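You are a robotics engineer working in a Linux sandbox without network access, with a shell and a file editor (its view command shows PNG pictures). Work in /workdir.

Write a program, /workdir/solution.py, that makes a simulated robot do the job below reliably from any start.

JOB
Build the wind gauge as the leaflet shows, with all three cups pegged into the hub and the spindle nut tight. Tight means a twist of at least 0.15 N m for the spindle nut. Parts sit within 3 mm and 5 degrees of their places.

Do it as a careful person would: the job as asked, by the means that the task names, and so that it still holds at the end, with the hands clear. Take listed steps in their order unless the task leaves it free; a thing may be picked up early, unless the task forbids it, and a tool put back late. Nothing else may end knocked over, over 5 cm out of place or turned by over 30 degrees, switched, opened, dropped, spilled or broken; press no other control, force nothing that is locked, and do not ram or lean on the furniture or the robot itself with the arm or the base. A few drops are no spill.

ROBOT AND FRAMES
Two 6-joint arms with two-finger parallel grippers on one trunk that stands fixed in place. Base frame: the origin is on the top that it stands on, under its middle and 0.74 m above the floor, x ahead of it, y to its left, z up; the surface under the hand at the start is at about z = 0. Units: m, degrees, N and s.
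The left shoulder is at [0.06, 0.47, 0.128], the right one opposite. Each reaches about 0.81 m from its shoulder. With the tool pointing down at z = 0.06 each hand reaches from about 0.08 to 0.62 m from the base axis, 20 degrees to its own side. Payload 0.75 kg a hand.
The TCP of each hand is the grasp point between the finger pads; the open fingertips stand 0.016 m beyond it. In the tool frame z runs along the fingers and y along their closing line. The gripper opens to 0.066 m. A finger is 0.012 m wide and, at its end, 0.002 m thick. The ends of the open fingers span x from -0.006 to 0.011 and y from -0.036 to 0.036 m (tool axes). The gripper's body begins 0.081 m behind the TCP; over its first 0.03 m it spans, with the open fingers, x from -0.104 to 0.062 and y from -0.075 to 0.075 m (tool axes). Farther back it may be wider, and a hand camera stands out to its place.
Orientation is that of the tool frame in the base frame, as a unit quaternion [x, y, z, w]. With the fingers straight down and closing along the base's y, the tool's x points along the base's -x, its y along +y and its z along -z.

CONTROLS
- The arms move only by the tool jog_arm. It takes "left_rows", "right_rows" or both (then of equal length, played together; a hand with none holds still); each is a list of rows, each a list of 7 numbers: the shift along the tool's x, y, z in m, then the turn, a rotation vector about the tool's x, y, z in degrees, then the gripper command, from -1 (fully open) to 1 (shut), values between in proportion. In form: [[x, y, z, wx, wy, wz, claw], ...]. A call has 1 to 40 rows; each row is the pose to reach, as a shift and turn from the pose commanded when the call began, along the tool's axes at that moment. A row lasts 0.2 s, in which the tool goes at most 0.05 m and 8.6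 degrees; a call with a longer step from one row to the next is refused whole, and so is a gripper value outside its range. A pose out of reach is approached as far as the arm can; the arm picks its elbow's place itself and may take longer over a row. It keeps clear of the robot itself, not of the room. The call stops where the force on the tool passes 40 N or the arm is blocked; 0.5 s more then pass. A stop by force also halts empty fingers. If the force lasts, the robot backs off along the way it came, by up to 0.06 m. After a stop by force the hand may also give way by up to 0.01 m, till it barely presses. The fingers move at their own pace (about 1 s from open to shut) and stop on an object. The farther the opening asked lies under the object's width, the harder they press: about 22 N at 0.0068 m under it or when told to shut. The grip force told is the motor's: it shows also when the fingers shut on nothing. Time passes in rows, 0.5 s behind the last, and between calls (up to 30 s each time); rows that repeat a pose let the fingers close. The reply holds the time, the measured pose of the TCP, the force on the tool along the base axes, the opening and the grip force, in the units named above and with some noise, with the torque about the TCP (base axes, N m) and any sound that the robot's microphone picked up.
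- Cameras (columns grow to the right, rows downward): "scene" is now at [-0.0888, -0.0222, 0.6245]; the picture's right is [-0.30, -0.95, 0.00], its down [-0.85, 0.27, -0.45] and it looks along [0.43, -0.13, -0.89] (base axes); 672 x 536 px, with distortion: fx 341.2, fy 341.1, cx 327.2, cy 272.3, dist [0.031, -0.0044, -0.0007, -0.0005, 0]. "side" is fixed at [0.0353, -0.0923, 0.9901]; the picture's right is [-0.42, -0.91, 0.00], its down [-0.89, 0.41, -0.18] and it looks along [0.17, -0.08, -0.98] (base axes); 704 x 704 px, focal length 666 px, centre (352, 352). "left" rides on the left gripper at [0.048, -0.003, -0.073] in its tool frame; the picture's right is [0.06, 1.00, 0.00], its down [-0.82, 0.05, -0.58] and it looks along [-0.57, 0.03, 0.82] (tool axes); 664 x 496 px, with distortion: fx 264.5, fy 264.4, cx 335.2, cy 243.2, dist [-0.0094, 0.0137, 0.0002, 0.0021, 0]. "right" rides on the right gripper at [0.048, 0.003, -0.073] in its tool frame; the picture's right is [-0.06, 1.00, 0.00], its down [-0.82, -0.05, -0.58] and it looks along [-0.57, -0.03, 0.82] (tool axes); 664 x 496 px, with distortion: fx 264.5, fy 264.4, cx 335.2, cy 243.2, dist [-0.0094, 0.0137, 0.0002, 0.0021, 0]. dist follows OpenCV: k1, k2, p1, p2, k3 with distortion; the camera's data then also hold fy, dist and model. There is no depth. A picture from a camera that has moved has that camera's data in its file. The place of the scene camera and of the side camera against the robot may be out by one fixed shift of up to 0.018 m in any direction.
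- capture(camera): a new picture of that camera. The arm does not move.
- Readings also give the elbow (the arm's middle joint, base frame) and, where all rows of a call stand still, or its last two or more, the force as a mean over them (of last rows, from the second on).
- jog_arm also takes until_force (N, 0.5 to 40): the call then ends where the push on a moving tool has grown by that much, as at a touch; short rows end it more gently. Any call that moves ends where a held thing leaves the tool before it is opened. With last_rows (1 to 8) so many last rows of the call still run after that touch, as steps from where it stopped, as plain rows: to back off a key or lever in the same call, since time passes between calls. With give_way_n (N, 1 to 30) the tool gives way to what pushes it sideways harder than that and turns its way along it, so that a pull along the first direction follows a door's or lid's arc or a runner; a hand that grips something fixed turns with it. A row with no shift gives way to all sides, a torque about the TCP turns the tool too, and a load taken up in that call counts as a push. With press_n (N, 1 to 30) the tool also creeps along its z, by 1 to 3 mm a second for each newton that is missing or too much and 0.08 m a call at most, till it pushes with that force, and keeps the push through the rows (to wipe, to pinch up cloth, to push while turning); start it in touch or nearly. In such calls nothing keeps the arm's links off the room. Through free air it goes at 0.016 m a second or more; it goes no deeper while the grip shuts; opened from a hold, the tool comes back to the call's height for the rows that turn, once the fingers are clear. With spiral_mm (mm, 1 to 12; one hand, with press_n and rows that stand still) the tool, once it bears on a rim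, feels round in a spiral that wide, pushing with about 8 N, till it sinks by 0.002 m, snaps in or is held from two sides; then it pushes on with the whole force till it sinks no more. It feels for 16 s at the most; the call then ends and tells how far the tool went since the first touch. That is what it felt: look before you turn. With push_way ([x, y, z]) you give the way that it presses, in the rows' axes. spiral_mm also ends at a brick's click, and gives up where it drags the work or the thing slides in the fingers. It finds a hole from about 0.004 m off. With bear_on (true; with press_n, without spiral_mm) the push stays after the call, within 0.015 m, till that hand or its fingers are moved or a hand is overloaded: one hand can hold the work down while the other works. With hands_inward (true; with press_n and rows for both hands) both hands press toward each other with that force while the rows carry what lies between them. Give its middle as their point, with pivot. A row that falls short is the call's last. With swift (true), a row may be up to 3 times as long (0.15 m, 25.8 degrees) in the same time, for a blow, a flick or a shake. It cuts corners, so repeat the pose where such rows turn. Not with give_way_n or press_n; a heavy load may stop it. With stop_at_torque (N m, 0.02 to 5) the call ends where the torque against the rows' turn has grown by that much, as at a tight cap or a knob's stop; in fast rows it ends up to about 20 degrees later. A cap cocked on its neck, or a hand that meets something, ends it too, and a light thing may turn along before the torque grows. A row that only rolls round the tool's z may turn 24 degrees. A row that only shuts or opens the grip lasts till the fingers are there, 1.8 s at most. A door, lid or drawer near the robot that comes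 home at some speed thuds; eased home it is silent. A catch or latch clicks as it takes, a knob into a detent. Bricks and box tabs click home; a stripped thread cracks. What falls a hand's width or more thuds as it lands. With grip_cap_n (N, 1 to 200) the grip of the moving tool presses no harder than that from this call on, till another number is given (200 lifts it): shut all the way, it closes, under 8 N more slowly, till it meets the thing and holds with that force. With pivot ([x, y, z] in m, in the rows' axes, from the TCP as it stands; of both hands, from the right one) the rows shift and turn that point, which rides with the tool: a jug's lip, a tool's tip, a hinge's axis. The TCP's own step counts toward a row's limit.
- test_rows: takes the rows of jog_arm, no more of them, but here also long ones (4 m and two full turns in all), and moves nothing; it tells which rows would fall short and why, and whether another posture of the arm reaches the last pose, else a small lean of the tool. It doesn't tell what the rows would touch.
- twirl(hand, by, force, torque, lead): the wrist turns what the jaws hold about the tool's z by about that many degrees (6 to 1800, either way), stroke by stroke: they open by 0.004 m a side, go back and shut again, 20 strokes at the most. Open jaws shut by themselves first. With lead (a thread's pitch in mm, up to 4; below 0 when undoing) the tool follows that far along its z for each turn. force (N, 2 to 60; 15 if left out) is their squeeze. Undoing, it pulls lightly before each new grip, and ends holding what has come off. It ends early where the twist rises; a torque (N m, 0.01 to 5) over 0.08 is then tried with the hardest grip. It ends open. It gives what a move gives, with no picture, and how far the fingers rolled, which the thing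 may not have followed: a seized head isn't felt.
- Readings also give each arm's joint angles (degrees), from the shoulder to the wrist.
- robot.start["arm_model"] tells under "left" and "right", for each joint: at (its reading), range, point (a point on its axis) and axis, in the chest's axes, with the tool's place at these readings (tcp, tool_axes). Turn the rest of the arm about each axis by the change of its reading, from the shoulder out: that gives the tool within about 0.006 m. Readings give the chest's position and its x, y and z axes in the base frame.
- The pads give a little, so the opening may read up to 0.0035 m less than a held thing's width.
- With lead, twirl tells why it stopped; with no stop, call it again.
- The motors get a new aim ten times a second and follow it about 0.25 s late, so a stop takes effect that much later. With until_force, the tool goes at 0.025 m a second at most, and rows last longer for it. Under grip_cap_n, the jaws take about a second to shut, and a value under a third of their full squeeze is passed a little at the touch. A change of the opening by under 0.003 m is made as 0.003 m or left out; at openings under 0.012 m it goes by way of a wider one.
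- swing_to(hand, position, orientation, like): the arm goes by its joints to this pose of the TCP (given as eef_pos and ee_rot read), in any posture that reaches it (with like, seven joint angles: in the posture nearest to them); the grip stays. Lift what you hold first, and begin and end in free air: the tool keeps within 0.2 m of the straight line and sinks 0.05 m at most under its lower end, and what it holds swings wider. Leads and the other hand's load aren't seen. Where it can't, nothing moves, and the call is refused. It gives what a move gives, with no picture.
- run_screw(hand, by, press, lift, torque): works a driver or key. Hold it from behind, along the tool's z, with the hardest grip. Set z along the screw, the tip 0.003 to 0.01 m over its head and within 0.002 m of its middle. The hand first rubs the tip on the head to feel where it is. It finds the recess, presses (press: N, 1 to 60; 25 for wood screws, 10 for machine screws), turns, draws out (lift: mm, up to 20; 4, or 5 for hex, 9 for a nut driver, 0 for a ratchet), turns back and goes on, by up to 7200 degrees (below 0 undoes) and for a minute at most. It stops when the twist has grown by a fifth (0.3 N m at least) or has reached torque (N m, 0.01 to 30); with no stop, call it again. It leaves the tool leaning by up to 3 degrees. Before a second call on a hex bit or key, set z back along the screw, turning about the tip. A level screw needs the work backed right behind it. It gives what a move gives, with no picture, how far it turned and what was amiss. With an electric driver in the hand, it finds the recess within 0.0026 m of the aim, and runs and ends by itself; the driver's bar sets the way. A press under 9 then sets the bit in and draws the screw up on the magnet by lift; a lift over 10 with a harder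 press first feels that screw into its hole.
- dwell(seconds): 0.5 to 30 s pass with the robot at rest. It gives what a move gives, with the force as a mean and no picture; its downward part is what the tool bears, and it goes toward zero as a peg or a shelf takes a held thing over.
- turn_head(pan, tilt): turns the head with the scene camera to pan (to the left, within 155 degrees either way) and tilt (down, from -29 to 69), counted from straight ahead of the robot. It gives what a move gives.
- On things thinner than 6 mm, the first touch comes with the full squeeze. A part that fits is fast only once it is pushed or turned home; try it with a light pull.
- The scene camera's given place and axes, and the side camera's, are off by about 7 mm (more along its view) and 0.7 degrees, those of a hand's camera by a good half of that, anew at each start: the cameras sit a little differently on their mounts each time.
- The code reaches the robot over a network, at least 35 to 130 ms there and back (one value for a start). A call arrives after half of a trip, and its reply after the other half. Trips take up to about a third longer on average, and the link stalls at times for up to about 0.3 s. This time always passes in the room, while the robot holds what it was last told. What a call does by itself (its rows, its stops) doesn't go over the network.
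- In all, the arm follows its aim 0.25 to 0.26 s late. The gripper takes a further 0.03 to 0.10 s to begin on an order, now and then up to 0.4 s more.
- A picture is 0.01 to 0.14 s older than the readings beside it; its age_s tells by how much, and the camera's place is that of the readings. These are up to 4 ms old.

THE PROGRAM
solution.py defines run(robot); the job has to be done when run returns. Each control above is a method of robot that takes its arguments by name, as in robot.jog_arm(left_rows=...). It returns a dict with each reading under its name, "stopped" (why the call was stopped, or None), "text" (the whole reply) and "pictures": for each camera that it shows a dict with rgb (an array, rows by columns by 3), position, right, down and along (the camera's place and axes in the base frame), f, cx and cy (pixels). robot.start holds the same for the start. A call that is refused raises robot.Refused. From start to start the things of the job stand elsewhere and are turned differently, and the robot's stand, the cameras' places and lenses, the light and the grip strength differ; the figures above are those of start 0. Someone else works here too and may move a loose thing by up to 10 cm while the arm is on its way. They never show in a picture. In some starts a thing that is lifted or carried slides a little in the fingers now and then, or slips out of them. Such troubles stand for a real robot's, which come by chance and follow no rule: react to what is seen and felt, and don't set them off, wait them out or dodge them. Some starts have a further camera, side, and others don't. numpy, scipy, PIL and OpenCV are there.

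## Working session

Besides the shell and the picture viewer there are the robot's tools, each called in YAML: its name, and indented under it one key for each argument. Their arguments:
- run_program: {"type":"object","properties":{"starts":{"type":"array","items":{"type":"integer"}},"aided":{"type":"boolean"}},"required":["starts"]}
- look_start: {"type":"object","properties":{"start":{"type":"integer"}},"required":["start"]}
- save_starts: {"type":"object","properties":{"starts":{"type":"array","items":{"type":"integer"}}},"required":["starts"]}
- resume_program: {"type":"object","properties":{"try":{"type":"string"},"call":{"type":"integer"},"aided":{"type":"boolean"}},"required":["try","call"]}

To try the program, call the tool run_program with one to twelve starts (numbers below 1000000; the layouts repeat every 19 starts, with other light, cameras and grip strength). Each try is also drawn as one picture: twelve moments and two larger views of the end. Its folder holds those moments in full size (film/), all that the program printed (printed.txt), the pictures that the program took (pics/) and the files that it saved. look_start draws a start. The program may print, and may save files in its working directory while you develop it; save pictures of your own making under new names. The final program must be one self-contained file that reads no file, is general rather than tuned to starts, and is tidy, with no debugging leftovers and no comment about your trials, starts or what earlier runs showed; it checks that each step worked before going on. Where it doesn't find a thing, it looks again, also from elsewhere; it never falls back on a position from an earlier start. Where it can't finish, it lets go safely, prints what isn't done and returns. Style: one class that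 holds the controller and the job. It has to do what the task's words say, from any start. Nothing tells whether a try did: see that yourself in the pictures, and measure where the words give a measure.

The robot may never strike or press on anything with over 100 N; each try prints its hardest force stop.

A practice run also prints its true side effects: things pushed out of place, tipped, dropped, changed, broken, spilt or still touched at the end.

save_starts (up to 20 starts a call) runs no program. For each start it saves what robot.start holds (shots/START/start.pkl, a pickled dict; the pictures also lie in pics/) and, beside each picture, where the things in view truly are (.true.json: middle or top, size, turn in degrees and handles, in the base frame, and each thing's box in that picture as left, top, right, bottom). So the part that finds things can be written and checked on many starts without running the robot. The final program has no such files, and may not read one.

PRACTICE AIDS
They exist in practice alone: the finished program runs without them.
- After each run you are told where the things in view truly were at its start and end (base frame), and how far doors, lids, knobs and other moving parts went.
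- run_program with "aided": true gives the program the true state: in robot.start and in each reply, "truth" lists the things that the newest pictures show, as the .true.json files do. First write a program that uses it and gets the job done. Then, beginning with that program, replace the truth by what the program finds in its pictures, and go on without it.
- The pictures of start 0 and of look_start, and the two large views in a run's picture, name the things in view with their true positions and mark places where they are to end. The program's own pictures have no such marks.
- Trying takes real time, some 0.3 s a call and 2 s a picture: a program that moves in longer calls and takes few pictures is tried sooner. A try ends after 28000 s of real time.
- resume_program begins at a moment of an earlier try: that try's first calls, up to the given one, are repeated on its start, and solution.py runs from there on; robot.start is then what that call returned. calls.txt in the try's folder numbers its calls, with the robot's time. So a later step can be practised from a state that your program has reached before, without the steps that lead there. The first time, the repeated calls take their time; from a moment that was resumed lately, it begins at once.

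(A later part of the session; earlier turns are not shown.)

```bash
cd /workdir; ls; wc -l src/*; cat build.py harness.py
```

```text
ba.py
build.py
camerr.pkl
dev.py
ex
fingerfit.pkl
fitfinger.py
fitfinger_model.py
fitparts.py
geo.py
harness.py
kin.py
layouts.py
mont.py
mount.pkl
old
p0.pkl
p1.pkl
p2.pkl
parts.py
pics
runs
shots
solution.py
src
start0
t1.py
t10.py
t11.py
t12.py
t2.py
t3.py
t4.py
t5.py
t6.py
t7.py
t8.py
t9.py
v
vis.py
  179 src/a_geometry.py
  142 src/b_shapes.py
  191 src/c_vision.py
  217 src/d_motion.py
  220 src/e_seeing.py
   77 src/f_planning.py
  280 src/g_handling.py
  106 src/h_job.py
 1412 total
"""build.py final | dev [stop=N] [from=run:call] [ex=script.py]: concatenates src into solution.py."""
import sys, glob, base64, zlib, re
parts = [open(f).read().strip('\n') for f in sorted(glob.glob('/workdir/src/*.py'))]
text = parts[0]
for p in parts[1:]:
    text += ('\n\n' if p.startswith('    ') else '\n\n\n') + p
text += '\n'
opt = dict(a.split('=') for a in sys.argv[2:])
if sys.argv[1] == 'final':
    text = re.sub(r'^ *log(_\w+)?\(.*\n', '', text, flags=re.M)
else:
    text += f"STOP = {opt.get('stop')}\n"
    if 'from' in opt:
        run, call = opt['from'].split(':')
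        d = glob.glob(f'/workdir/runs/{run}*/state{call}.pkl')[0]
        text += f"STATE = {base64.b64encode(zlib.compress(open(d, 'rb').read()))!r}\nSTATE_CALL = {call}\n"
    text += open('/workdir/harness.py').read()
    if 'ex' in opt: text += open(opt['ex']).read()
open('/workdir/solution.py', 'w').write(text)
compile(text, 'solution.py', 'exec')
print(len(text.split('\n')), 'lines')


# ---- development only
import pickle, base64, zlib, traceback, time
np.set_printoptions(precision=1, suppress=True, linewidth=200)
U = np.array([1e3] * 3 + [57.3] * 3)
NAMES = {'wind gauge foot': 'foot', 'rotor hub': 'hub', 'wind cup': 'cup', 'rain cap': 'cap', 'spindle nut': 'nut', 'ball bearing': 'bearing'}
B = None
LOG = open('log.txt', 'w')
class Spy:
    def __init__(self, robot):
        self.r, self.start, self.Refused, self.n, self.last, self.truth = robot, robot.start, robot.Refused, 0, robot.start, robot.start.get('truth')
    def __getattr__(self, name):
        def f(**k):
            self.n += 1
            try: r = getattr(self.r, name)(**k)
            except self.Refused as e:
                log('REFUSED', name, str(e)[:300]); raise
            if 'clock' in r: self.last = r
            if r.get('truth'): self.truth = r['truth']
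            extra = [l for l in r['text'].split('\n') if not l.startswith(('left_', 'right_', 'clock', 'chest', 'head', 'left joints', 'right joints', 'stops so far')) and l.strip()] if name != 'capture' else []
            if extra: log('TEXT', name, ' | '.join(extra)[:300])
            if 'clock' in r:
                for h in SIDE:
                    if r[h + '_contact_force'][2] > 17 or norm(r[h + '_contact_force']) > 27: log('FORCE', name, h, r[h + '_contact_force'])
            return r
        return f
def fmt(a):
    if isinstance(a, float): return f'{a:.2f}'
    return str(a)
def log(*a):
    print(B.robot.n if B else 0, *map(fmt, a), file=LOG, flush=True)
def truth_of(kind, p):
    c = [th for th in (B.robot.truth or []) if NAMES.get(th['name']) == kind]
    return min(c, key=lambda th: norm(np.array(th['centre']) - p), default=None)
def centre(thing, T):
    c = thing.shape.middle.copy()
    if thing.kind == 'hub': c[:2] = 0
    return apply(T, c)
def log_fit(tag, thing, views, share, *more, T=None):
    err = ''
    if thing is not None:
        T = thing.T if T is None else T
        th = truth_of(thing.kind, centre(thing, T))
        err = f'{thing.kind} at {centre(thing, T) / MM} tilt {tilt(T):.0f}'
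        if th: err += f" err {(centre(thing, T) - th['centre']) / MM} t{th['tilt']}"
    log(tag, err, 'share', float(share), *more)
    for i, v in enumerate(views): overlay(B, v, f'{tag}{i}', thing, T)
def log_truth(tag, arm, *more):
    if B.robot.truth:
        B.robot.truth = B.robot.r.capture(camera='scene').get('truth'); B.robot.n += 1
    out = []
    for kind in ([arm.held.kind] if arm.held else ['nut']) + ['foot']:
        th = truth_of(kind, B.tool(arm)[:3, 3])
        if th: out.append((kind, th['centre'], th['yaw'], th['tilt']))
    log(tag, B.tool(arm)[:3, 3] / MM, *more, *out)
def overlay(b, view, name, thing=None, T=None):
    items = [(t, b.tool(a) @ a.hold if (a := next((a for a in b.arms.values() if a.held is t), None)) else t.T) for t in b.things if t is not thing]
    if thing is not None: items.append((thing, T))
    im = np.clip(255 * (np.maximum(view.rgb[..., ::-1], 0) / 255) ** 0.7, 0, 255).astype(np.uint8)
    im = cv2.resize(im, None, fx=2, fy=2, interpolation=cv2.INTER_CUBIC)
    items += [(Record(shape=SHAPES['board']), Tb) for Tb in b.boards]
    for t, T in items:
        l = outline(view, t.shape, inv(view.T) @ T, b.blockers(view, t))
        for p, o in zip(l.uv, l.outer):
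            cv2.circle(im, tuple((((p + 0.5) * 2 - 0.5) * 16).astype(int)), 14, ((0, 255, 255) if o else (255, 255, 0)) if t is thing or thing is None else (255, 0, 255), -1, cv2.LINE_AA, 4)
    cv2.putText(im, f'{b.robot.n} {name}', (330, 60), 0, 1.0, (255, 0, 0), 2)
    cv2.imwrite(f'o{b.robot.n:04d}_{name}.jpg', im, [1, 85])
def log_state(b):
    d = {k: v for k, v in b.__dict__.items() if k != 'robot'}
    shapes = [t.shape for t in b.things]
    for t in b.things: t.shape = None
    pickle.dump(d, open(f'state{b.robot.n}.pkl', 'wb'))
    for t, s in zip(b.things, shapes): t.shape = s
    log('snapshot', b.undone(), 'clock', b.robot.last.get('clock'), 'cpu', time.process_time())
    if STOP is not None and len(b.undone()) <= STOP: raise SystemExit
_look = WindGaugeBuilder.look
def look(self, arm):
    v = _look(self, arm)
    pickle.dump(dict(T=v.T, K=v.K, dist=v.dist, rgb=cv2.imencode('.png', np.clip(v.rgb, 0, 255).astype(np.uint8))[1], hand=arm.hand, read=v.read, offset=arm.offset, mount=arm.mount, opening=v.opening, truth=self.robot.truth), open(f'view{self.robot.n}.pkl', 'wb'))
    return v
WindGaugeBuilder.look = look
_print = print
def restore(robot):
    b = WindGaugeBuilder.__new__(WindGaugeBuilder)
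    b.__dict__.update(pickle.loads(zlib.decompress(base64.b64decode(STATE))))
    b.robot = Spy(robot); b.robot.n = STATE_CALL
    for t in b.things: t.shape = SHAPES[t.kind]
    if 'clock' in robot.start: b.note(robot.start)
    return b
_init = Setback.__init__
Setback.__init__ = lambda self, *a: (log('SETBACK', *a), _init(self, *a))[1]
def run(robot):
    global B
    B = restore(robot) if 'STATE' in globals() else WindGaugeBuilder(Spy(robot))
    try: (globals().get('experiment') or WindGaugeBuilder.build)(B)
    except SystemExit: pass
    except Exception: print(traceback.format_exc()[-900:]); log(traceback.format_exc())
```

```bash
cd /workdir; cat src/a_*.py src/b_*.py
```

```text
"""Builds the wind gauge: bearing, hub, three cups, rain cap and nut on the foot's spindle.

The hand cameras first calibrate both arms against the foot. Every part is then found by fitting its
outline to pictures: on the table, again in the fingers, and once more where it has been put.
"""
from functools import cache
from types import SimpleNamespace as Record

import cv2
import numpy as np
from scipy.optimize import least_squares
from scipy.spatial import ConvexHull
from scipy.spatial.transform import Rotation

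# ---------------------------------------------------------------- poses and arm kinematics

X, Y, Z = np.eye(3)
MM, DEG = 1e-3, np.pi / 180
SIDE = {'left': -1, 'right': 1}
UPPER_ARM, FOREARM, HAND = np.array([0.0595, 0, 0.3]), 0.3, 0.1997
AXES = (Z, Y, Y, Z, Y, Z)
LIMITS = DEG * np.array([[-172, 172], [-100, 68], [4, 174], [-172, 172], [-102, 123], [-172, 172]])
MASSES = ((1, (0.02, 0, 0.2), 0.8), (2, (0, 0, 0.11), 0.32), (3, (0, 0, 0.25), 0.41),
          (4, (0, 0, 0.04), 0.12), (5, (-0.01, 0, 0.09), 0.55))
GIVE = DEG * np.array([0.4, 0.17, 0.17, 2.5, 0.4, 3.0])  # of each joint, per N m
FRICTION = DEG * np.array([0.24, 0.55, 0.43, 0.1, 0.14, 0.3])  # the lead that a joint needs to move


def unit(v):
    v = np.asarray(v, float)
    return v / np.maximum(np.linalg.norm(v, axis=-1, keepdims=True), 1e-12)


def norm(v):
    return np.linalg.norm(v, axis=-1)


def turn(vector):
    return cv2.Rodrigues(np.asarray(vector, float))[0]


def about(axis, degrees):
    return turn(np.asarray(axis, float) * degrees * DEG)


def rotvec(R):
    return Rotation.from_matrix(R[:3, :3]).as_rotvec()


def pose(R=None, p=(0, 0, 0)):
    T = np.eye(4)
    if R is not None:
        T[:3, :3] = R
    T[:3, 3] = p
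    return T


def shift(p):
    return pose(None, p)


def nudge(x):
    """The pose for a shift and a rotation vector."""
    return pose(turn(x[3:6]), x[:3])


def inv(T):
    return pose(T[:3, :3].T, -T[:3, :3].T @ T[:3, 3])


def apply(T, P):
    return np.asarray(P, float) @ T[:3, :3].T + T[:3, 3]


def gap(A, B):
    """The shift and turn from pose A to pose B, in base axes."""
    return np.r_[B[:3, 3] - A[:3, 3], rotvec(B[:3, :3] @ A[:3, :3].T)]


def moved(T, x):
    return pose(turn(x[3:6]) @ T[:3, :3], T[:3, 3] + x[:3])


def angle(a, b):
    return np.degrees(np.arccos(np.clip(unit(a) @ unit(b), -1, 1)))


def heading(v):
    return np.degrees(np.arctan2(v[1], v[0]))


def tilt(T):
    return angle(T[:3, 2], Z)


def stood_up(T, pivot):
    """A pose turned upright about one of its points by the shortest way."""
    R = about(unit(np.cross(T[:3, 2], Z) + 1e-9 * X), tilt(T)) @ T[:3, :3]
    return pose(R, apply(T, pivot) - R @ pivot)


def grid(*axes):
    return np.stack(np.meshgrid(*axes), -1).reshape(-1, len(axes)).astype(float)


def span(reach, step):
    return np.arange(-round(reach / step), round(reach / step) + 1) * step


def short_of(wanted, value):
    return np.maximum(wanted - value, 0)


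def down(yaw=0, lean=0):
    """A tool that points down; its camera is on the side away from yaw, and lean tips the fingers toward yaw."""
    return about(Z, yaw) @ about(Y, -lean) @ np.diag([-1., 1, -1])


def shoulder(hand):
    return np.array([0.06, -0.47 * SIDE[hand], 0.128])


def links(hand, q):
    """The frame after each of the six joints, and the tool's."""
    frames, T = [], np.eye(4)
    for axis, a, step in zip(AXES, q, (shoulder(hand), 0 * Z, UPPER_ARM, 0 * Z, FOREARM * Z, 0 * Z)):
        T = T @ pose(turn(axis * a), step)
        frames.append(T)
    return frames + [T @ shift(HAND * Z)]


def tool_at(hand, q):
    return links(hand, q)[-1]


def jacobian(frames, point):
    axes = np.array([T[:3, :3] @ axis for T, axis in zip(frames, AXES)])
    return np.vstack([np.cross(axes, [point - T[:3, 3] for T in frames[:6]]).T, axes.T])


def postures(hand, T):
    """All joint angles, elbow up, that put the tool at T."""
    wrist = T[:3, 3] - HAND * T[:3, 2] - shoulder(hand)
    a, d = norm(UPPER_ARM), norm(wrist)
    if not 0.1 < d < a + FOREARM - 0.002:
        return []
    bend = np.arccos((d * d - a * a - FOREARM ** 2) / (2 * a * FOREARM))
    crook = np.arctan2(UPPER_ARM[0], UPPER_ARM[2])
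    q0 = np.arctan2(wrist[1], wrist[0])
    q1 = np.arctan2(norm(wrist[:2]), wrist[2]) - np.arctan2(FOREARM * np.sin(bend), a + FOREARM * np.cos(bend)) - crook
    q2 = bend + crook
    W = (turn(Z * q0) @ turn(Y * (q1 + q2))).T @ T[:3, :3]
    both = [np.array([q0, q1, q2, np.arctan2(s * W[1, 2], s * W[0, 2]), s * np.arccos(np.clip(W[2, 2], -1, 1)),
                      np.arctan2(s * W[2, 1], -s * W[2, 0])]) for s in (1, -1)]
    return [q for q in both if np.all(q > LIMITS[:, 0]) and np.all(q < LIMITS[:, 1])]


def posture_near(hand, T, q):
    return min(postures(hand, T), key=lambda p: np.abs(p - q).sum(), default=None)


def strain(q):
    """A cost for a posture that is near a joint's end, stretched out or twisted."""
    margins = np.r_[np.minimum(q - LIMITS[:, 0], LIMITS[:, 1] - q), abs(q[4]) - 12 * DEG, q[2] - 25 * DEG] / DEG
    return np.sum(short_of(15, margins) ** 2) / 40 + abs(q[3]) / np.pi


def sag(hand, q):
    """How far each joint's command has to lead for it to bear the arm's weight."""
    frames = links(hand, q)
    torque = np.zeros(6)
    for last, centre, mass in MASSES:
        torque[:last + 1] += 9.81 * mass * jacobian(frames, apply(frames[last], centre))[2, :last + 1]
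    return GIVE * torque


def mirror(hand):
    """The signs between an arm's readings and the joint angles used here."""
    return np.array([SIDE[hand], 1, 1, SIDE[hand], 1, SIDE[hand]])
# ---------------------------------------------------------------- shapes (given in mm)


def ring(r, z, n=48):
    a = (np.arange(n) + 0.5) * 2 * np.pi / n
    r = r / np.sqrt(np.cos(np.pi / n))
    return np.column_stack([r * np.cos(a), r * np.sin(a), np.full(n, float(z))])


def lathe(*profile, n=48):
    return np.vstack([ring(r, z, n) for r, z in profile])


def box(xs, ys, zs):
    return np.array([[x, y, z] for x in xs for y in ys for z in zs], float)


def make_shape(colour, solids, marks=(), heart=None):
    """solids: (corners, colour) of convex pieces; marks: (loop, normal of its face, colour within or '').

    The heart is the middle of its main patch of colour.
    """
    corners, edges, normals, sharp, colours, planes = [], [], [], [], [], []
    for points, paint in solids:
        first = sum(map(len, corners))
        hull = ConvexHull(points * MM)
        n = hull.equations[:, :3]
        planes.append(np.unique(hull.equations.round(6), axis=0))
        corners.append(points)
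        for i, (face, others) in enumerate(zip(hull.simplices, hull.neighbors)):
            for j, k in enumerate(others):
                if paint and k > i and n[i] @ n[k] < 0.99999:
                    edges.append(np.delete(face, j) + first)
                    normals.append((n[i], n[k]))
                    sharp.append(n[i] @ n[k] < 0.8)
                    colours.append(paint)
    for loop, normal, paint in marks:
        first = sum(map(len, corners))
        corners.append(loop)
        for i in range(len(loop)):
            edges.append((first + i, first + (i + 1) % len(loop)))
            normals.append((normal, normal))
            sharp.append(True)
            colours.append(paint)
    V, E = np.vstack(corners) * MM, np.array(edges)
    along = np.vstack([np.linspace(a, b, 2 + int(norm(b - a) / (6 * MM))) for a, b in V[E]])
    cloud = along[np.unique((along / (5 * MM)).round(), axis=0, return_index=True)[1]]
    middle = (V.min(0) + V.max(0)) / 2
    return Record(colour=colour, V=V, E=E, N=np.array(normals, float), sharp=np.array(sharp), colours=np.array(colours),
                  planes=planes, cloud=cloud, middle=middle, heart=middle if heart is None else np.array(heart) * MM)


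def in_bowl(points):
    return points @ about(X, -90).T + [72.6, 0, 20.9]


THIRDS = [about(Z, a) for a in (0, 120, 240)]
MOUTH = box((11.6, 24.8), (-6.3, 6.3), (20.3,))[[0, 2, 3, 1]]
BOWL = lathe(*[(25 * np.cos(a), -25 * np.sin(a)) for a in np.arange(10) * np.pi / 19.5], n=40)
SHAPES = {
    'foot': make_shape('green', [(lathe((65, 0), (65, 10.3), (18.6, 19.1), n=72), 'green'),
                                 (lathe((14.6, 19.1), (11.9, 66.3), n=32), 'green'),
                                 (lathe((11.9, 66.3), (19.9, 74.4), (19.9, 82.9)), 'green'),
                                 (lathe((5, 78), (5, 135.7), n=24), 'any'),
                                 (lathe((2.7, 135.7), (2.7, 151), n=16), 'any')], [(ring(15.4, 82.9), Z, '')]),
    'bearing': make_shape('red', [(lathe((15, 0), (15, 13.8), n=32), 'any')],
                          [(ring(7.7, 13.8, 32), Z, 'red'), (ring(12.6, 13.8, 32)[::-1], Z, 'red')]),
    'hub': make_shape('black', [(lathe((28.9, 0), (28.9, 2.8)), 'black'), (lathe((10.4, 2.8), (10.4, 30.3), n=32), 'black')]
                      + [(box((8.4, 26.9), (-9.3, 9.3), (2.8, 20.3)) @ R.T, 'black') for R in THIRDS],
                      [(ring(5.25, 30.3, 24), Z, '')] + [(MOUTH @ R.T, Z, '') for R in THIRDS]),
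    'cup': make_shape('red', [(np.vstack([box((-6, 6), (-6, 6), (1.4, 24.7)), box((-4.5, 4.5), (-4.5, 4.5), (0,))]), 'red'),
                              (box((6, 48.6), (-3.8, 3.8), (17.3, 24.5)), 'red'), (in_bowl(BOWL), 'red')],
                      [(in_bowl(ring(22.7, 0, 40)), Y, '')], (72.6, -6, 20.9)),
    'cap': make_shape('white', [(lathe((28, 0), (28, 7.8), (8.2, 11.8)), 'white')], [(ring(5.15, 11.8, 24)[::-1], Z, '')]),
    'nut': make_shape('black', [(lathe((12.5, 0), (12.5, 13.6), n=32), 'black')]),
    'board': make_shape('wood', [(box((-80, 80), (-150, 150), (0, 8)), 'any')]),
}
FINGER = make_shape('black', [
    (np.vstack([[[-1.4, -0.2, 15.7], [8.1, 0.1, 16.6], [-1.4, 1.8, 15.7], [8.1, 1.7, 16.6]],
                box((-23.6, 20.9), (5.9, 28.1), (-45.7,))]), 'black'),
    (box((-5, 26), (7, 31), (-70, -33)), ''), (box((-28, 20), (6, 31), (-90, -43)), '')])
BODY = make_shape('black', [(box((-104, 62), (-75, 75), (-200, -81)), 'black'), (box((25, 85), (-25, 25), (-115, -55)), 'black')])


def fingers(opening):
    """The poses of both fingers in the tool's frame."""
    return [np.diag([1., s, 1, 1]) @ shift(Y * opening / 2) for s in (1, -1)]


def distance(shape, P):
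    """About how far points lie outside a shape."""
    return np.min([(P @ planes[:, :3].T + planes[:, 3]).max(1) for planes in shape.planes], axis=0)


def hits(shape, eye, P, grow=0.0, upto=1.0):
    """Which of the sight lines from the eye to the points pass through the shape."""
    out = np.zeros(len(P), bool)
    for planes in shape.planes:
        rate = (P - eye) @ planes[:, :3].T
        t = (grow - planes[:, :3] @ eye - planes[:, 3]) / np.where(np.abs(rate) < 1e-12, 1e-12, rate)
        out |= np.where(rate < 0, t, 0).max(1, initial=0) < np.where(rate >= 0, t, upto).min(1, initial=upto)
    return out


# ---------------------------------------------------------------- how the parts lie, are held and sit

SPINDLE_TIP, BOARD_TOP = 0.151, 0.008
PAD = np.array([0.003, 0, 0.011])  # where the fingers hold a part, in the tool's frame
SOCKETS = [pose(R) @ shift([0.0182, 0, 0.004]) for R in THIRDS]
BOWL_UP = about(Y, -14) @ about(X, 90)


def resting(tilts, spins=(0,)):
    """Orientations of a round part at these tilts, toward all sides."""
    return [about(Z, yaw) @ about(Y, lean) @ about(Z, spin) for lean in tilts for spin in spins
            for yaw in range(0, 360 if lean % 180 else 1, 30)]


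# count; radius from above; height when put on; height of the fingertips; width held; opening; orientations at rest
PARTS = {kind: Record(count=count, radius=radius * MM, seat=seat * MM, tips=tips * MM, width=width * MM, opening=opening * MM, rests=rests)
         for kind, (count, radius, seat, tips, width, opening, rests) in {
    'cup': (3, 20, 98.5, 0, 7.2, 26, [about(Z, yaw) @ R for R in (np.eye(3), BOWL_UP, about(X, -90)) for yaw in range(0, 360, 15)]),
    'hub': (1, 25, 94.5, 22.5, 20, 38, resting([0], range(0, 120, 15)) + resting([95, 152, 180], (0, 60))),
    'cap': (1, 25, 125.5, 2, 54, 66, resting([0, 14])),
    'bearing': (1, 12, 80, 5.5, 29.3, 48, resting([0, 25, 45, 90])),
    'nut': (1, 11, 144, 3, 24.7, 44, resting([0, 25, 45, 90]))}.items()}


@cache
def grasps(kind):
    """Poses of the tool in a part's frame, each with a cost."""
    part, shape, found = PARTS[kind], SHAPES[kind], []
    if kind == 'cup':
        for face, yaw, lean in grid([0, -90, 90], [0, 180], np.arange(-56, 60, 10)):
            R = about(X, face) @ about(Y, lean) @ down(yaw)
            found.append((pose(R, [0.025, 0, 0.0209] - R @ PAD), yaw / 60 + (lean / 25) ** 2))
    else:
        for yaw, lean in grid(np.arange(0, 360, 15), span(90, 10)):
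            R, height = down(yaw, lean), part.tips + (5 + 3 * abs(np.sin(lean * DEG))) * MM
            found.append((pose(R, height * Z - R @ PAD), (lean / 18) ** 2))
    return [(G, cost) for G, cost in found
            if all(distance(FINGER, apply(inv(G @ F), shape.cloud)).min() > 0.5 * MM for F in fingers(part.width + 4 * MM))]
```

```bash
cd /workdir; cat src/c_*.py src/d_*.py
```

```text
# ---------------------------------------------------------------- pictures


def soft(x, at, width):
    return 1 / (1 + np.exp(np.clip((at - x) / width, -30, 30)))


def likeness(rgb, colour):
    """From 0 to 1: how much each pixel looks like the colour."""
    r, g, b = np.moveaxis(np.log(np.maximum(rgb, 0) + 6), -1, 0)
    top, redness = rgb.max(-1), r - g - 0.55 * (g - b)
    if colour == 'red':
        return soft(redness, 0.3, 0.04)
    if colour == 'green':
        return soft(-redness, 0.09, 0.03)
    neutral = soft(redness, -0.15, 0.03) * soft(-redness, -0.3, 0.04)
    if colour == 'wood':
        return neutral * soft(r - b, 0.46, 0.04) * soft(top, 60, 8)
    if colour == 'white':
        return neutral * soft(b - r, -0.44, 0.04) * soft(top, 85, 8)
    return neutral * soft(40 * np.clip(b - r, -0.8, 0) - top, -88, 8)


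def camera_pose(picture):
    axes = np.column_stack([picture['right'], picture['down'], picture['along']])
    return pose(Rotation.from_matrix(axes).as_matrix(), picture['position'])


def make_view(picture):
    """A picture with its lens and place; its colours are balanced on the wooden table."""
    rgb = picture['rgb'].astype(np.float32)
    r, g, b = np.moveaxis(np.log(rgb + 6), -1, 0)
    wood = (r - g > 0.12) & (r - g < 0.5) & (g - b > 0.25) & (g - b < 0.7) & (rgb[..., 1] > 70)
    if wood.mean() > 0.03:
        rgb = rgb * (np.float32([168, 124, 80]) / np.median(rgb[wood], axis=0))
    K = np.array([[picture['f'], 0, picture['cx'] - 0.5], [0, picture.get('fy', picture['f']), picture['cy'] - 0.5], [0, 0, 1]])
    return Record(rgb=rgb, T=camera_pose(picture), K=K, dist=np.array(picture.get('dist', np.zeros(5)), float), blockers=[])


def project(view, P):
    """Pixels of points in the camera's frame."""
    z = np.maximum(P[..., 2], 1e-4)
    x, y = P[..., 0] / z, P[..., 1] / z
    k1, k2, p1, p2, k3 = view.dist
    r2 = np.minimum(x * x + y * y, 3.0)
    k = 1 + r2 * (k1 + r2 * (k2 + r2 * k3))
    return np.stack([view.K[0, 0] * (x * k + 2 * p1 * x * y + p2 * (r2 + 2 * x * x)) + view.K[0, 2],
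                     view.K[1, 1] * (y * k + p1 * (r2 + 2 * y * y) + 2 * p2 * x * y) + view.K[1, 2]], -1)


def on_level(view, uv, z):
    """The points at height z that pixels show."""
    xy = cv2.undistortPoints(np.asarray(uv, float).reshape(-1, 1, 2), view.K, view.dist).reshape(-1, 2)
    rays = np.column_stack([xy, np.ones(len(xy))]) @ view.T[:3, :3].T
    return view.T[:3, 3] + rays * ((z - view.T[2, 3]) / np.minimum(rays[:, 2:], -1e-3))


def sample(image, uv):
    uv = np.clip(uv, -5, 5000).astype(np.float32)
    return cv2.remap(image, uv[..., 0], uv[..., 1], cv2.INTER_LINEAR, borderMode=cv2.BORDER_REPLICATE)


def outline(view, shape, T, blockers=(), spacing=3.0):
    """Points on the edges that a camera sees of a shape at T, behind blockers; all poses in the camera's frame."""
    eye = inv(T)[:3, 3]
    A, B = shape.V[shape.E[:, 0]], shape.V[shape.E[:, 1]]
    facing = np.einsum('ijk,ik->ij', shape.N, eye - A) > 0
    rim = facing[:, 0] != facing[:, 1]
    e = np.flatnonzero((rim | shape.sharp & facing[:, 0]) & (apply(T, A)[:, 2] > 0.01) & (apply(T, B)[:, 2] > 0.01))
    length = np.minimum(norm(project(view, apply(T, A[e])) - project(view, apply(T, B[e]))), 900)
    ends = np.cumsum(length)
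    s = np.arange(spacing / 2, ends[-1] if len(e) else 0, spacing)
    i = np.searchsorted(ends, s)
    t, e = 1 - (ends[i] - s) / length[i], e[i]
    P = A[e] + t[:, None] * (B[e] - A[e])
    uv = project(view, apply(T, P))
    ok = (uv > 4).all(1) & (uv < np.array(view.rgb.shape[1::-1]) - 5).all(1) & ~hits(shape, eye, P, -1e-4)
    ok &= np.minimum(t, 1 - t) * length[i] > 1.5 * (length[i] > 12)
    for other, place in blockers:
        M = inv(place) @ T
        ok &= ~hits(other, apply(M, eye), apply(M, P - 1.2 * MM * unit(P - eye)), 0.8 * MM)
    e, P, uv = e[ok], P[ok], uv[ok]
    side = unit(np.cross(B[e] - A[e], P - eye))
    side *= np.where(np.sum(side * shape.N[e].sum(1), 1) * rim[e] < 0, -1, 1)[:, None]
    n = unit(project(view, apply(T, P + 1e-5 * unit(B[e] - A[e]))) - uv)[:, ::-1] * [1, -1]
    n *= np.sign(np.sum(n * (project(view, apply(T, P + 1e-5 * side)) - uv), 1))[:, None]
    outer = rim[e] & ~hits(shape, eye, P + 2 * side * norm(P - eye)[:, None] / view.K[0, 0], upto=9.0)
    painted = np.all(shape.N[e, 0] == shape.N[e, 1], 1) & (shape.colours[e] != '')
    return Record(P=P, uv=uv, n=n, outer=outer | painted, colours=shape.colours[e])


def find_edges(view, line, reach):
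    """How far along its normal each point of an outline finds an edge, and how clear that edge is."""
    s = np.arange(-reach - 3, reach + 3.1, 0.5)
    at = line.uv[:, None] + s[:, None] * line.n[:, None]
    c = np.mean([sample(view.rgb, at + k * line.n[:, None, ::-1] * [1, -1]) for k in (-1, 0, 1)], axis=0)
    root = 20 * np.sqrt(c + 4)
    step = sum(norm(np.roll(root, k, 1) - np.roll(root, -k, 1)) for k in (1, 2)) / 2
    fits = np.full(step.shape, 0.5)
    for colour in set(line.colours[line.outer]) - {'any'}:
        m = line.outer & (line.colours == colour)
        like = likeness(c[m], colour)
        fits[m] = np.roll(like, 4, 1) * (1 - 0.8 * np.roll(like, -4, 1))
    peak = (step >= np.roll(step, 1, 1)) & (step > np.roll(step, -1, 1)) & (np.abs(s) <= reach) & (step > 5)
    clear = fits * peak * step / (step + 25)
    best = np.argmax(clear * np.exp(-0.7 * (s / reach) ** 2), 1).clip(1, len(s) - 2)
    rows = np.arange(len(best))
    a, b, d = step[rows, best - 1], step[rows, best], step[rows, best + 1]
    return s[best] + 0.25 * np.clip((d - a) / np.maximum(2 * b - a - d, 1e-6), -1, 1), clear[rows, best]


def fit_edges(terms, spread, reaches):
    """Fits numbers x, which spread so much about zero, till outlines lie on edges.

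    A term is (view, shape, pose in the camera's frame as a function of x, blockers); blur may swell each a little.
    Gives x and, for each term, the share of its outline that found an edge and the outline's length.
    """
    n = len(spread)
    x, prior = np.zeros(n + len(terms)), np.diag(1 / np.square(np.r_[spread, [0.15] * len(terms)]))
    for reach in reaches:
        rows, shares = [], []
        for (view, shape, place, blockers), own in zip(terms, np.eye(len(terms))):
            line = outline(view, shape, place(x[:n]), blockers)
            if line.outer.sum() < 8:
                shares.append((0, 0))
                continue
            off, clear = find_edges(view, line, reach)
            swell = np.outer(line.outer, own)
            off -= swell @ x[n:]
            J = [np.sum((project(view, apply(place(x[:n] + 1e-6 * e), line.P)) - line.uv) * line.n, 1) / 1e-6 for e in np.eye(n)]
            rows.append((np.column_stack([*J, swell]), off, clear * (line.outer | (reach < 2.6))))
            shares.append((np.mean(((np.abs(off) < 1.1) & (clear > 0.12))[line.outer]), line.outer.sum()))
        if not rows:
            break
        J, off, clear = map(np.concatenate, zip(*rows))
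        step = 0 * x
        for k in range(1, 6):
            w = clear / (1 + ((off - J @ step) / max(0.5, reach * 0.6 ** k)) ** 2) ** 2 / max(1, reach / 2) ** 2
            step = np.linalg.solve(prior + J.T @ (J * w[:, None]), J.T @ (w * off) - prior @ x)
        x = x + step
    return x[:n], np.array(shares)


def colour_map(view, colour, blur):
    return cv2.GaussianBlur(likeness(view.rgb, colour).astype(np.float32), (0, 0), blur)


def contrasts(view, like, shape, T, shifts, blockers=(), depth=2.5):
    """For each shift of a shape at T (camera's frame): how much more of its colour is within its outline than around."""
    line = outline(view, shape, T, blockers)
    use = np.flatnonzero(line.outer & (line.colours == shape.colour))
    if len(use) < 6:
        return np.zeros(len(shifts))
    use = use[::1 + len(use) // 70]
    uv = project(view, apply(T, line.P[use]) + shifts[:, None])
    return np.mean(sample(like, uv - depth * line.n[use]) - sample(like, uv + depth * line.n[use]), 1)


CELL = 2.5 * MM
TABLE = np.dstack(np.meshgrid(np.arange(-0.05, 0.75, CELL), np.arange(-0.75, 0.65, CELL)))


def from_above(view, colour, z):
    """A map of the table: how much the view shows the colour at height z."""
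    P = apply(inv(view.T), np.dstack([TABLE, np.full(TABLE.shape[:2], z)]))
    uv = project(view, P)
    seen = (P[..., 2] > 0.4 * norm(P)) & (uv > 0).all(-1) & (uv < view.rgb.shape[1::-1]).all(-1)
    return sample(likeness(view.rgb, colour).astype(np.float32), uv) * seen


def ring_mean(image, inner, outer):
    steps = span(outer, CELL)
    r = np.hypot(steps[:, None], steps)
    kernel = (r >= inner) & (r <= outer)
    return cv2.filter2D(image, -1, kernel / kernel.sum())


def spots(view, colour, radius, z=0.012):
    """The places, likeliest first, where a view shows a patch of this colour and size with wood around it."""
    around = ring_mean(from_above(view, 'wood', z), 1.3 * radius + 5 * MM, 1.6 * radius + 11 * MM)
    score = ring_mean(from_above(view, colour, z), 0, radius) * around
    peaks = (score == cv2.dilate(score, np.ones((15, 15)))) & (score > 0.1)
    return [np.r_[xy, z] for xy in TABLE[peaks][np.argsort(-score[peaks])]]


def standing_sheets(view, beyond):
    """Points on the large white sheets that lean back behind the work."""
    white = ((from_above(view, 'white', 0) > 0.5) & (TABLE[..., 0] > beyond)).astype(np.uint8)
    white = cv2.morphologyEx(cv2.morphologyEx(white, cv2.MORPH_CLOSE, np.ones((9, 9))), cv2.MORPH_OPEN, np.ones((29, 29)))
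    fronts = [row[cells.argmax()] for row, cells in zip(TABLE[::6], white[::6]) if cells.any()]
    return np.array([[x + 0.5 * z, y, z] for x, y in fronts for z in np.arange(0, 0.29, 0.02)]).reshape(-1, 3)
# ---------------------------------------------------------------- the controller and the job

OPEN = 0.066
TIGHT, FIRM = 0.15, 0.22  # the least twist on the nut and the one aimed for, in N m
STROKE = 290  # degrees
ORDER = ('bearing', 'hub', 'cup', 'cup', 'cup', 'cap', 'nut')
TRUNK = np.vstack([lathe(*[(58 if z < 90 else 35, z) for z in range(0, 600, 20)], n=24) * MM]
                  + [lathe(*[(100 if z < 30 else 70, z) for z in range(0, 190, 20)], n=24) * MM + shoulder(hand) * [1, 1, 0] for hand in SIDE])


class Setback(Exception):
    """A step did not work out."""


class WindGaugeBuilder:
    def __init__(self, robot):
        self.robot = robot
        self.arms = {hand: Record(hand=hand, offset=np.zeros(6), trim=np.zeros((2, 6)), claw=-1.0, held=None, hold=None, parked=False)
                     for hand in SIDE}
        self.left, self.right = self.arms['left'], self.arms['right']
        self.note(robot.start)
        for arm in self.arms.values():
            arm.mount = inv(self.tool(arm)) @ camera_pose(robot.start['pictures'][arm.hand])
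            arm.aim = tool_at(arm.hand, arm.read + sag(arm.hand, arm.read))
        self.things, self.boards, self.fixtures, self.sightings = [], [], [TRUNK], []
        self.foot, self.scene_shift, self.calibrated, self.tight = None, np.zeros(3), False, False
        self.setbacks, self.dice = 0, np.random.default_rng(0)

    # ------------------------------------------------------------ readings

    def note(self, reply):
        """Takes in a reply; the joint angles are refined by the finer reading of the tool's pose."""
        for hand, arm in self.arms.items():
            q = DEG * np.delete(reply[hand + '_joint angles'], 2) * mirror(hand)
            told = pose(Rotation.from_quat(reply[hand + '_ee_rot']).as_matrix(), reply[hand + '_eef_pos'])
            frames, weight = links(hand, q), np.repeat([1 / (0.1 * MM), 1 / (0.05 * DEG)], 3)
            A = np.vstack([jacobian(frames, frames[-1][:3, 3]) * weight[:, None], np.eye(6) / (0.04 * DEG)])
            arm.read = q + np.linalg.lstsq(A, np.r_[gap(frames[-1], told) * weight, np.zeros(6)], rcond=None)[0]
            arm.opening, arm.twist = max(reply[hand + '_grip_width'], 0.0), reply[hand + '_torque'][2]
        return reply

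    def after_move(self, arm, reply, in_contact=False):
        """Keeps track of the commanded pose and of what the hand holds."""
        self.note(reply)
        if reply['stopped'] or in_contact:
            arm.aim = tool_at(arm.hand, self.command(arm, self.joints(arm), np.zeros(6)))
        if arm.held and arm.opening < 0.5 * PARTS[arm.held.kind].width:
            lost, arm.held = arm.held, None
            self.forget(lost)
            raise Setback(f'the {lost.kind} slipped out of the fingers')
        return reply

    @staticmethod
    def joints(arm):
        return arm.read + arm.offset

    def tool(self, arm):
        return tool_at(arm.hand, self.joints(arm))

    def forget(self, thing):
        self.things = [t for t in self.things if t is not thing]

    def parts(self, kind, fitted):
        return [t for t in self.things if t.kind == kind and t.fitted == fitted]

    # ------------------------------------------------------------ moving

    @staticmethod
    def command(arm, q, way):
        """The joint angles to ask for so that the soft joints, moving that way, end at q."""
        return q - arm.offset + sag(arm.hand, q) + way * (FRICTION + np.where(way > 0, arm.trim[0], arm.trim[1]))

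    def jog(self, arm, aims, **options):
        """Plays commanded poses as rows."""
        path = []
        for A, B in zip([arm.aim] + aims, aims):
            step = gap(A, B)
            count = int(max(norm(step[:3]) / 0.03, norm(step[3:]) / (8.2 * DEG))) + 1
            path += [moved(A, step * (k + 1) / count) for k in range(count)]
        while path:
            steps = [inv(arm.aim) @ T for T in path[:40]]
            rows = [[*map(float, D[:3, 3]), *map(float, rotvec(D) / DEG), float(arm.claw)] for D in steps]
            reply = self.robot.jog_arm(**{arm.hand + '_rows': rows}, **options)
            arm.aim, path = path[:40][-1], path[40:]
            if self.after_move(arm, reply, 'press_n' in options)['stopped']:
                break
        return reply

    def swing(self, arm, q):
        ask = self.command(arm, q, np.sign(q - self.joints(arm)))
        T = tool_at(arm.hand, ask)
        reply = self.robot.swing_to(hand=arm.hand, position=T[:3, 3].tolist(), orientation=Rotation.from_matrix(T[:3, :3]).as_quat().tolist(),
                                    like=np.insert(ask * mirror(arm.hand) / DEG, 2, 0).tolist())
        arm.aim = T
        if self.after_move(arm, reply)['stopped']:
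            raise Setback(f'the {arm.hand} arm was stopped on its way')

    def slide(self, arm, goal, speed=0.06, learn=False):
        """Moves the tool along a straight line."""
        start, q = self.tool(arm), self.joints(arm)
        whole = gap(start, goal)
        count = int(max(norm(whole[:3]) / (0.2 * speed), norm(whole[3:]) / (5 * DEG))) + 1
        aims = []
        for k in range(1, count + 1):
            last, q = q, posture_near(arm.hand, moved(start, whole * k / count), q)
            if q is None or np.abs(q - last).max() > 40 * DEG:
                raise Setback(f'the {arm.hand} arm cannot reach that far')
            way = np.clip((q - last) * count / (0.1 * DEG), -1, 1)
            aims.append(tool_at(arm.hand, self.command(arm, q, way)))
        if self.jog(arm, aims + aims[-1:])['stopped']:
            raise Setback(f'the {arm.hand} hand met something')
        if learn:
            short = np.clip((q - self.joints(arm)) * np.sign(way), -0.25 * DEG, 0.25 * DEG) * (np.abs(way) == 1)
            arm.trim = np.clip(arm.trim + 0.8 * short * [way > 0, way < 0], -FRICTION, 0.8 * DEG)

    def settle(self, arm, goal, within=0.6 * MM, tries=7):
        """Moves the tool through free air and corrects till it is there."""
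        for _ in range(tries):
            error = gap(self.tool(arm), goal)
            if norm(error[:3]) < within and norm(error[3:]) < within / 0.08:
                break
            self.slide(arm, goal, learn=True)

    def roll(self, arm, degrees, pivot=0.0, **options):
        """Turns the hand about a line along its fingers, so far along the tool's x."""
        line = shift(pivot * X)
        angles = [*np.linspace(0, degrees, 2 + int(abs(degrees) / 8))[1:], degrees, degrees]
        return self.jog(arm, [arm.aim @ line @ pose(about(Z, a)) @ inv(line) for a in angles], **options)

    def set_jaws(self, arm, opening):
        claw = 1 - 2 * opening / OPEN
        if claw != arm.claw or abs(arm.opening - opening) > 4 * MM:
            arm.claw = claw
            self.jog(arm, [arm.aim] * 2)

    # ------------------------------------------------------------ keeping clear

    def obstacles(self, *skip):
        skip = (*skip, self.left.held, self.right.held)
        return np.vstack([apply(t.T, t.shape.cloud) for t in self.things if not any(t is s for s in skip)] + self.fixtures)

    def ground(self, P, margin=3 * MM):
        """The height of the table or board under points."""
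        on = [(np.abs(apply(inv(T), P)[..., :2]) < SHAPES['board'].V.max(0)[:2] + margin).all(-1) for T in self.boards]
        return BOARD_TOP * np.any(on, axis=0)

    def clearance(self, arm, q, points, opening, load=None):
        """How far the fingers with a load (shape, pose in the hand) and the rest of the arm are from the points, and all from the ground."""
        frames = links(arm.hand, q)
        T, elbow, wrist = frames[-1], frames[2][:3, 3], frames[4][:3, 3]
        along = np.clip((points - elbow) @ (wrist - elbow) / FOREARM ** 2, 0, 1)
        room = np.array([0.04, norm(points - elbow - along[:, None] * (wrist - elbow)).min() - 0.05, wrist[2] - 0.06])
        points = points[norm(points - T[:3, 3]) < 0.27]
        for i, shape, place in [(1, BODY, T)] + [(0, FINGER, T @ F) for F in fingers(opening)] + ([(0, load[0], T @ load[1])] if load else []):
            P, corners = apply(inv(place), points), apply(place, shape.V)
            near = P[((P > shape.V.min(0) - 0.04) & (P < shape.V.max(0) + 0.04)).all(1)]
            room[i] = min(room[i], distance(shape, near).min(initial=0.04))
            room[2] = min(room[2], np.min(corners[:, 2] - self.ground(corners)) - 0.008 * i)
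        return room

    def effort(self, arm, path, points, opening, below=np.inf):
        """A cost for taking the tool through these poses, and the posture to begin in; none if it costs more than below."""
        best = below, None
        for first in postures(arm.hand, path[0]):
            qs = [first]
            for T in path[1:]:
                q = posture_near(arm.hand, T, qs[-1])
                if q is not None and np.abs(q - qs[-1]).max() < 50 * DEG:
                    qs.append(q)
            cost = max(map(strain, qs))
            if len(qs) == len(path) and cost < best[0]:
                room = np.min([self.clearance(arm, q, points, opening) for q in qs], axis=0) / MM
                cost += short_of([12, 30, 1], room) ** 2 @ [1 / 25, 1 / 90, 1 / 4]
                if np.all(room > [0.5, 5, -7]) and cost < best[0]:
                    best = cost, first
        return best

    def travel(self, arm, q):
        """Swings to joint angles by the first way that keeps clear of everything; the other arm makes room first."""
        other = self.left if arm is self.right else self.right
        arm.parked = True
        self.park(other)
        arm.parked = False
        points, start = self.obstacles(), self.joints(arm)
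        room = lambda p: self.clearance(arm, p, points, arm.opening, arm.held and (arm.held.shape, arm.hold))
        need = np.min([[0.022, 0.025, 0.07], room(start) - 2 * MM, room(q) - 2 * MM], axis=0)
        ways = [[]] + [[self.raised(arm, p, height) for p in ends] for height in (0.14, 0.2, 0.26, 0.33) for ends in ([start], [q], [start, q])]
        best = -np.inf, None
        for way in ways:
            stops = [start, *way, q]
            spare = min(np.min(room(p) - need) for a, b in zip(stops, stops[1:])
                        for p in np.linspace(a, b, 2 + int(np.abs(b - a) @ [30, 30, 20, 12, 12, 6])))
            if spare > best[0]:
                best = spare, stops
            if spare >= 0:
                break
        for a, b in zip(best[1], best[1][1:]):
            if np.abs(b - a).max() > 0.2 * DEG:
                self.swing(arm, b)

    @staticmethod
    def raised(arm, q, height):
        """The posture lifted toward a height, as far as the arm reaches."""
        T = tool_at(arm.hand, q)
        for _ in range(int((height - T[2, 3]) / 0.02)):
            T = shift(0.02 * Z) @ T
            higher = posture_near(arm.hand, T, q)
            if higher is None or np.abs(higher - q).max() > 30 * DEG:
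                higher = q - [0, 2.5 * DEG, 0, 0, 0, 0]
                T = tool_at(arm.hand, higher)
            q = higher
        return q

    def park(self, arm):
        if not arm.parked:
            self.travel(arm, min(postures(arm.hand, pose(down(), [0.3, -0.47 * SIDE[arm.hand], 0.25])), key=strain))
            arm.parked = True
```

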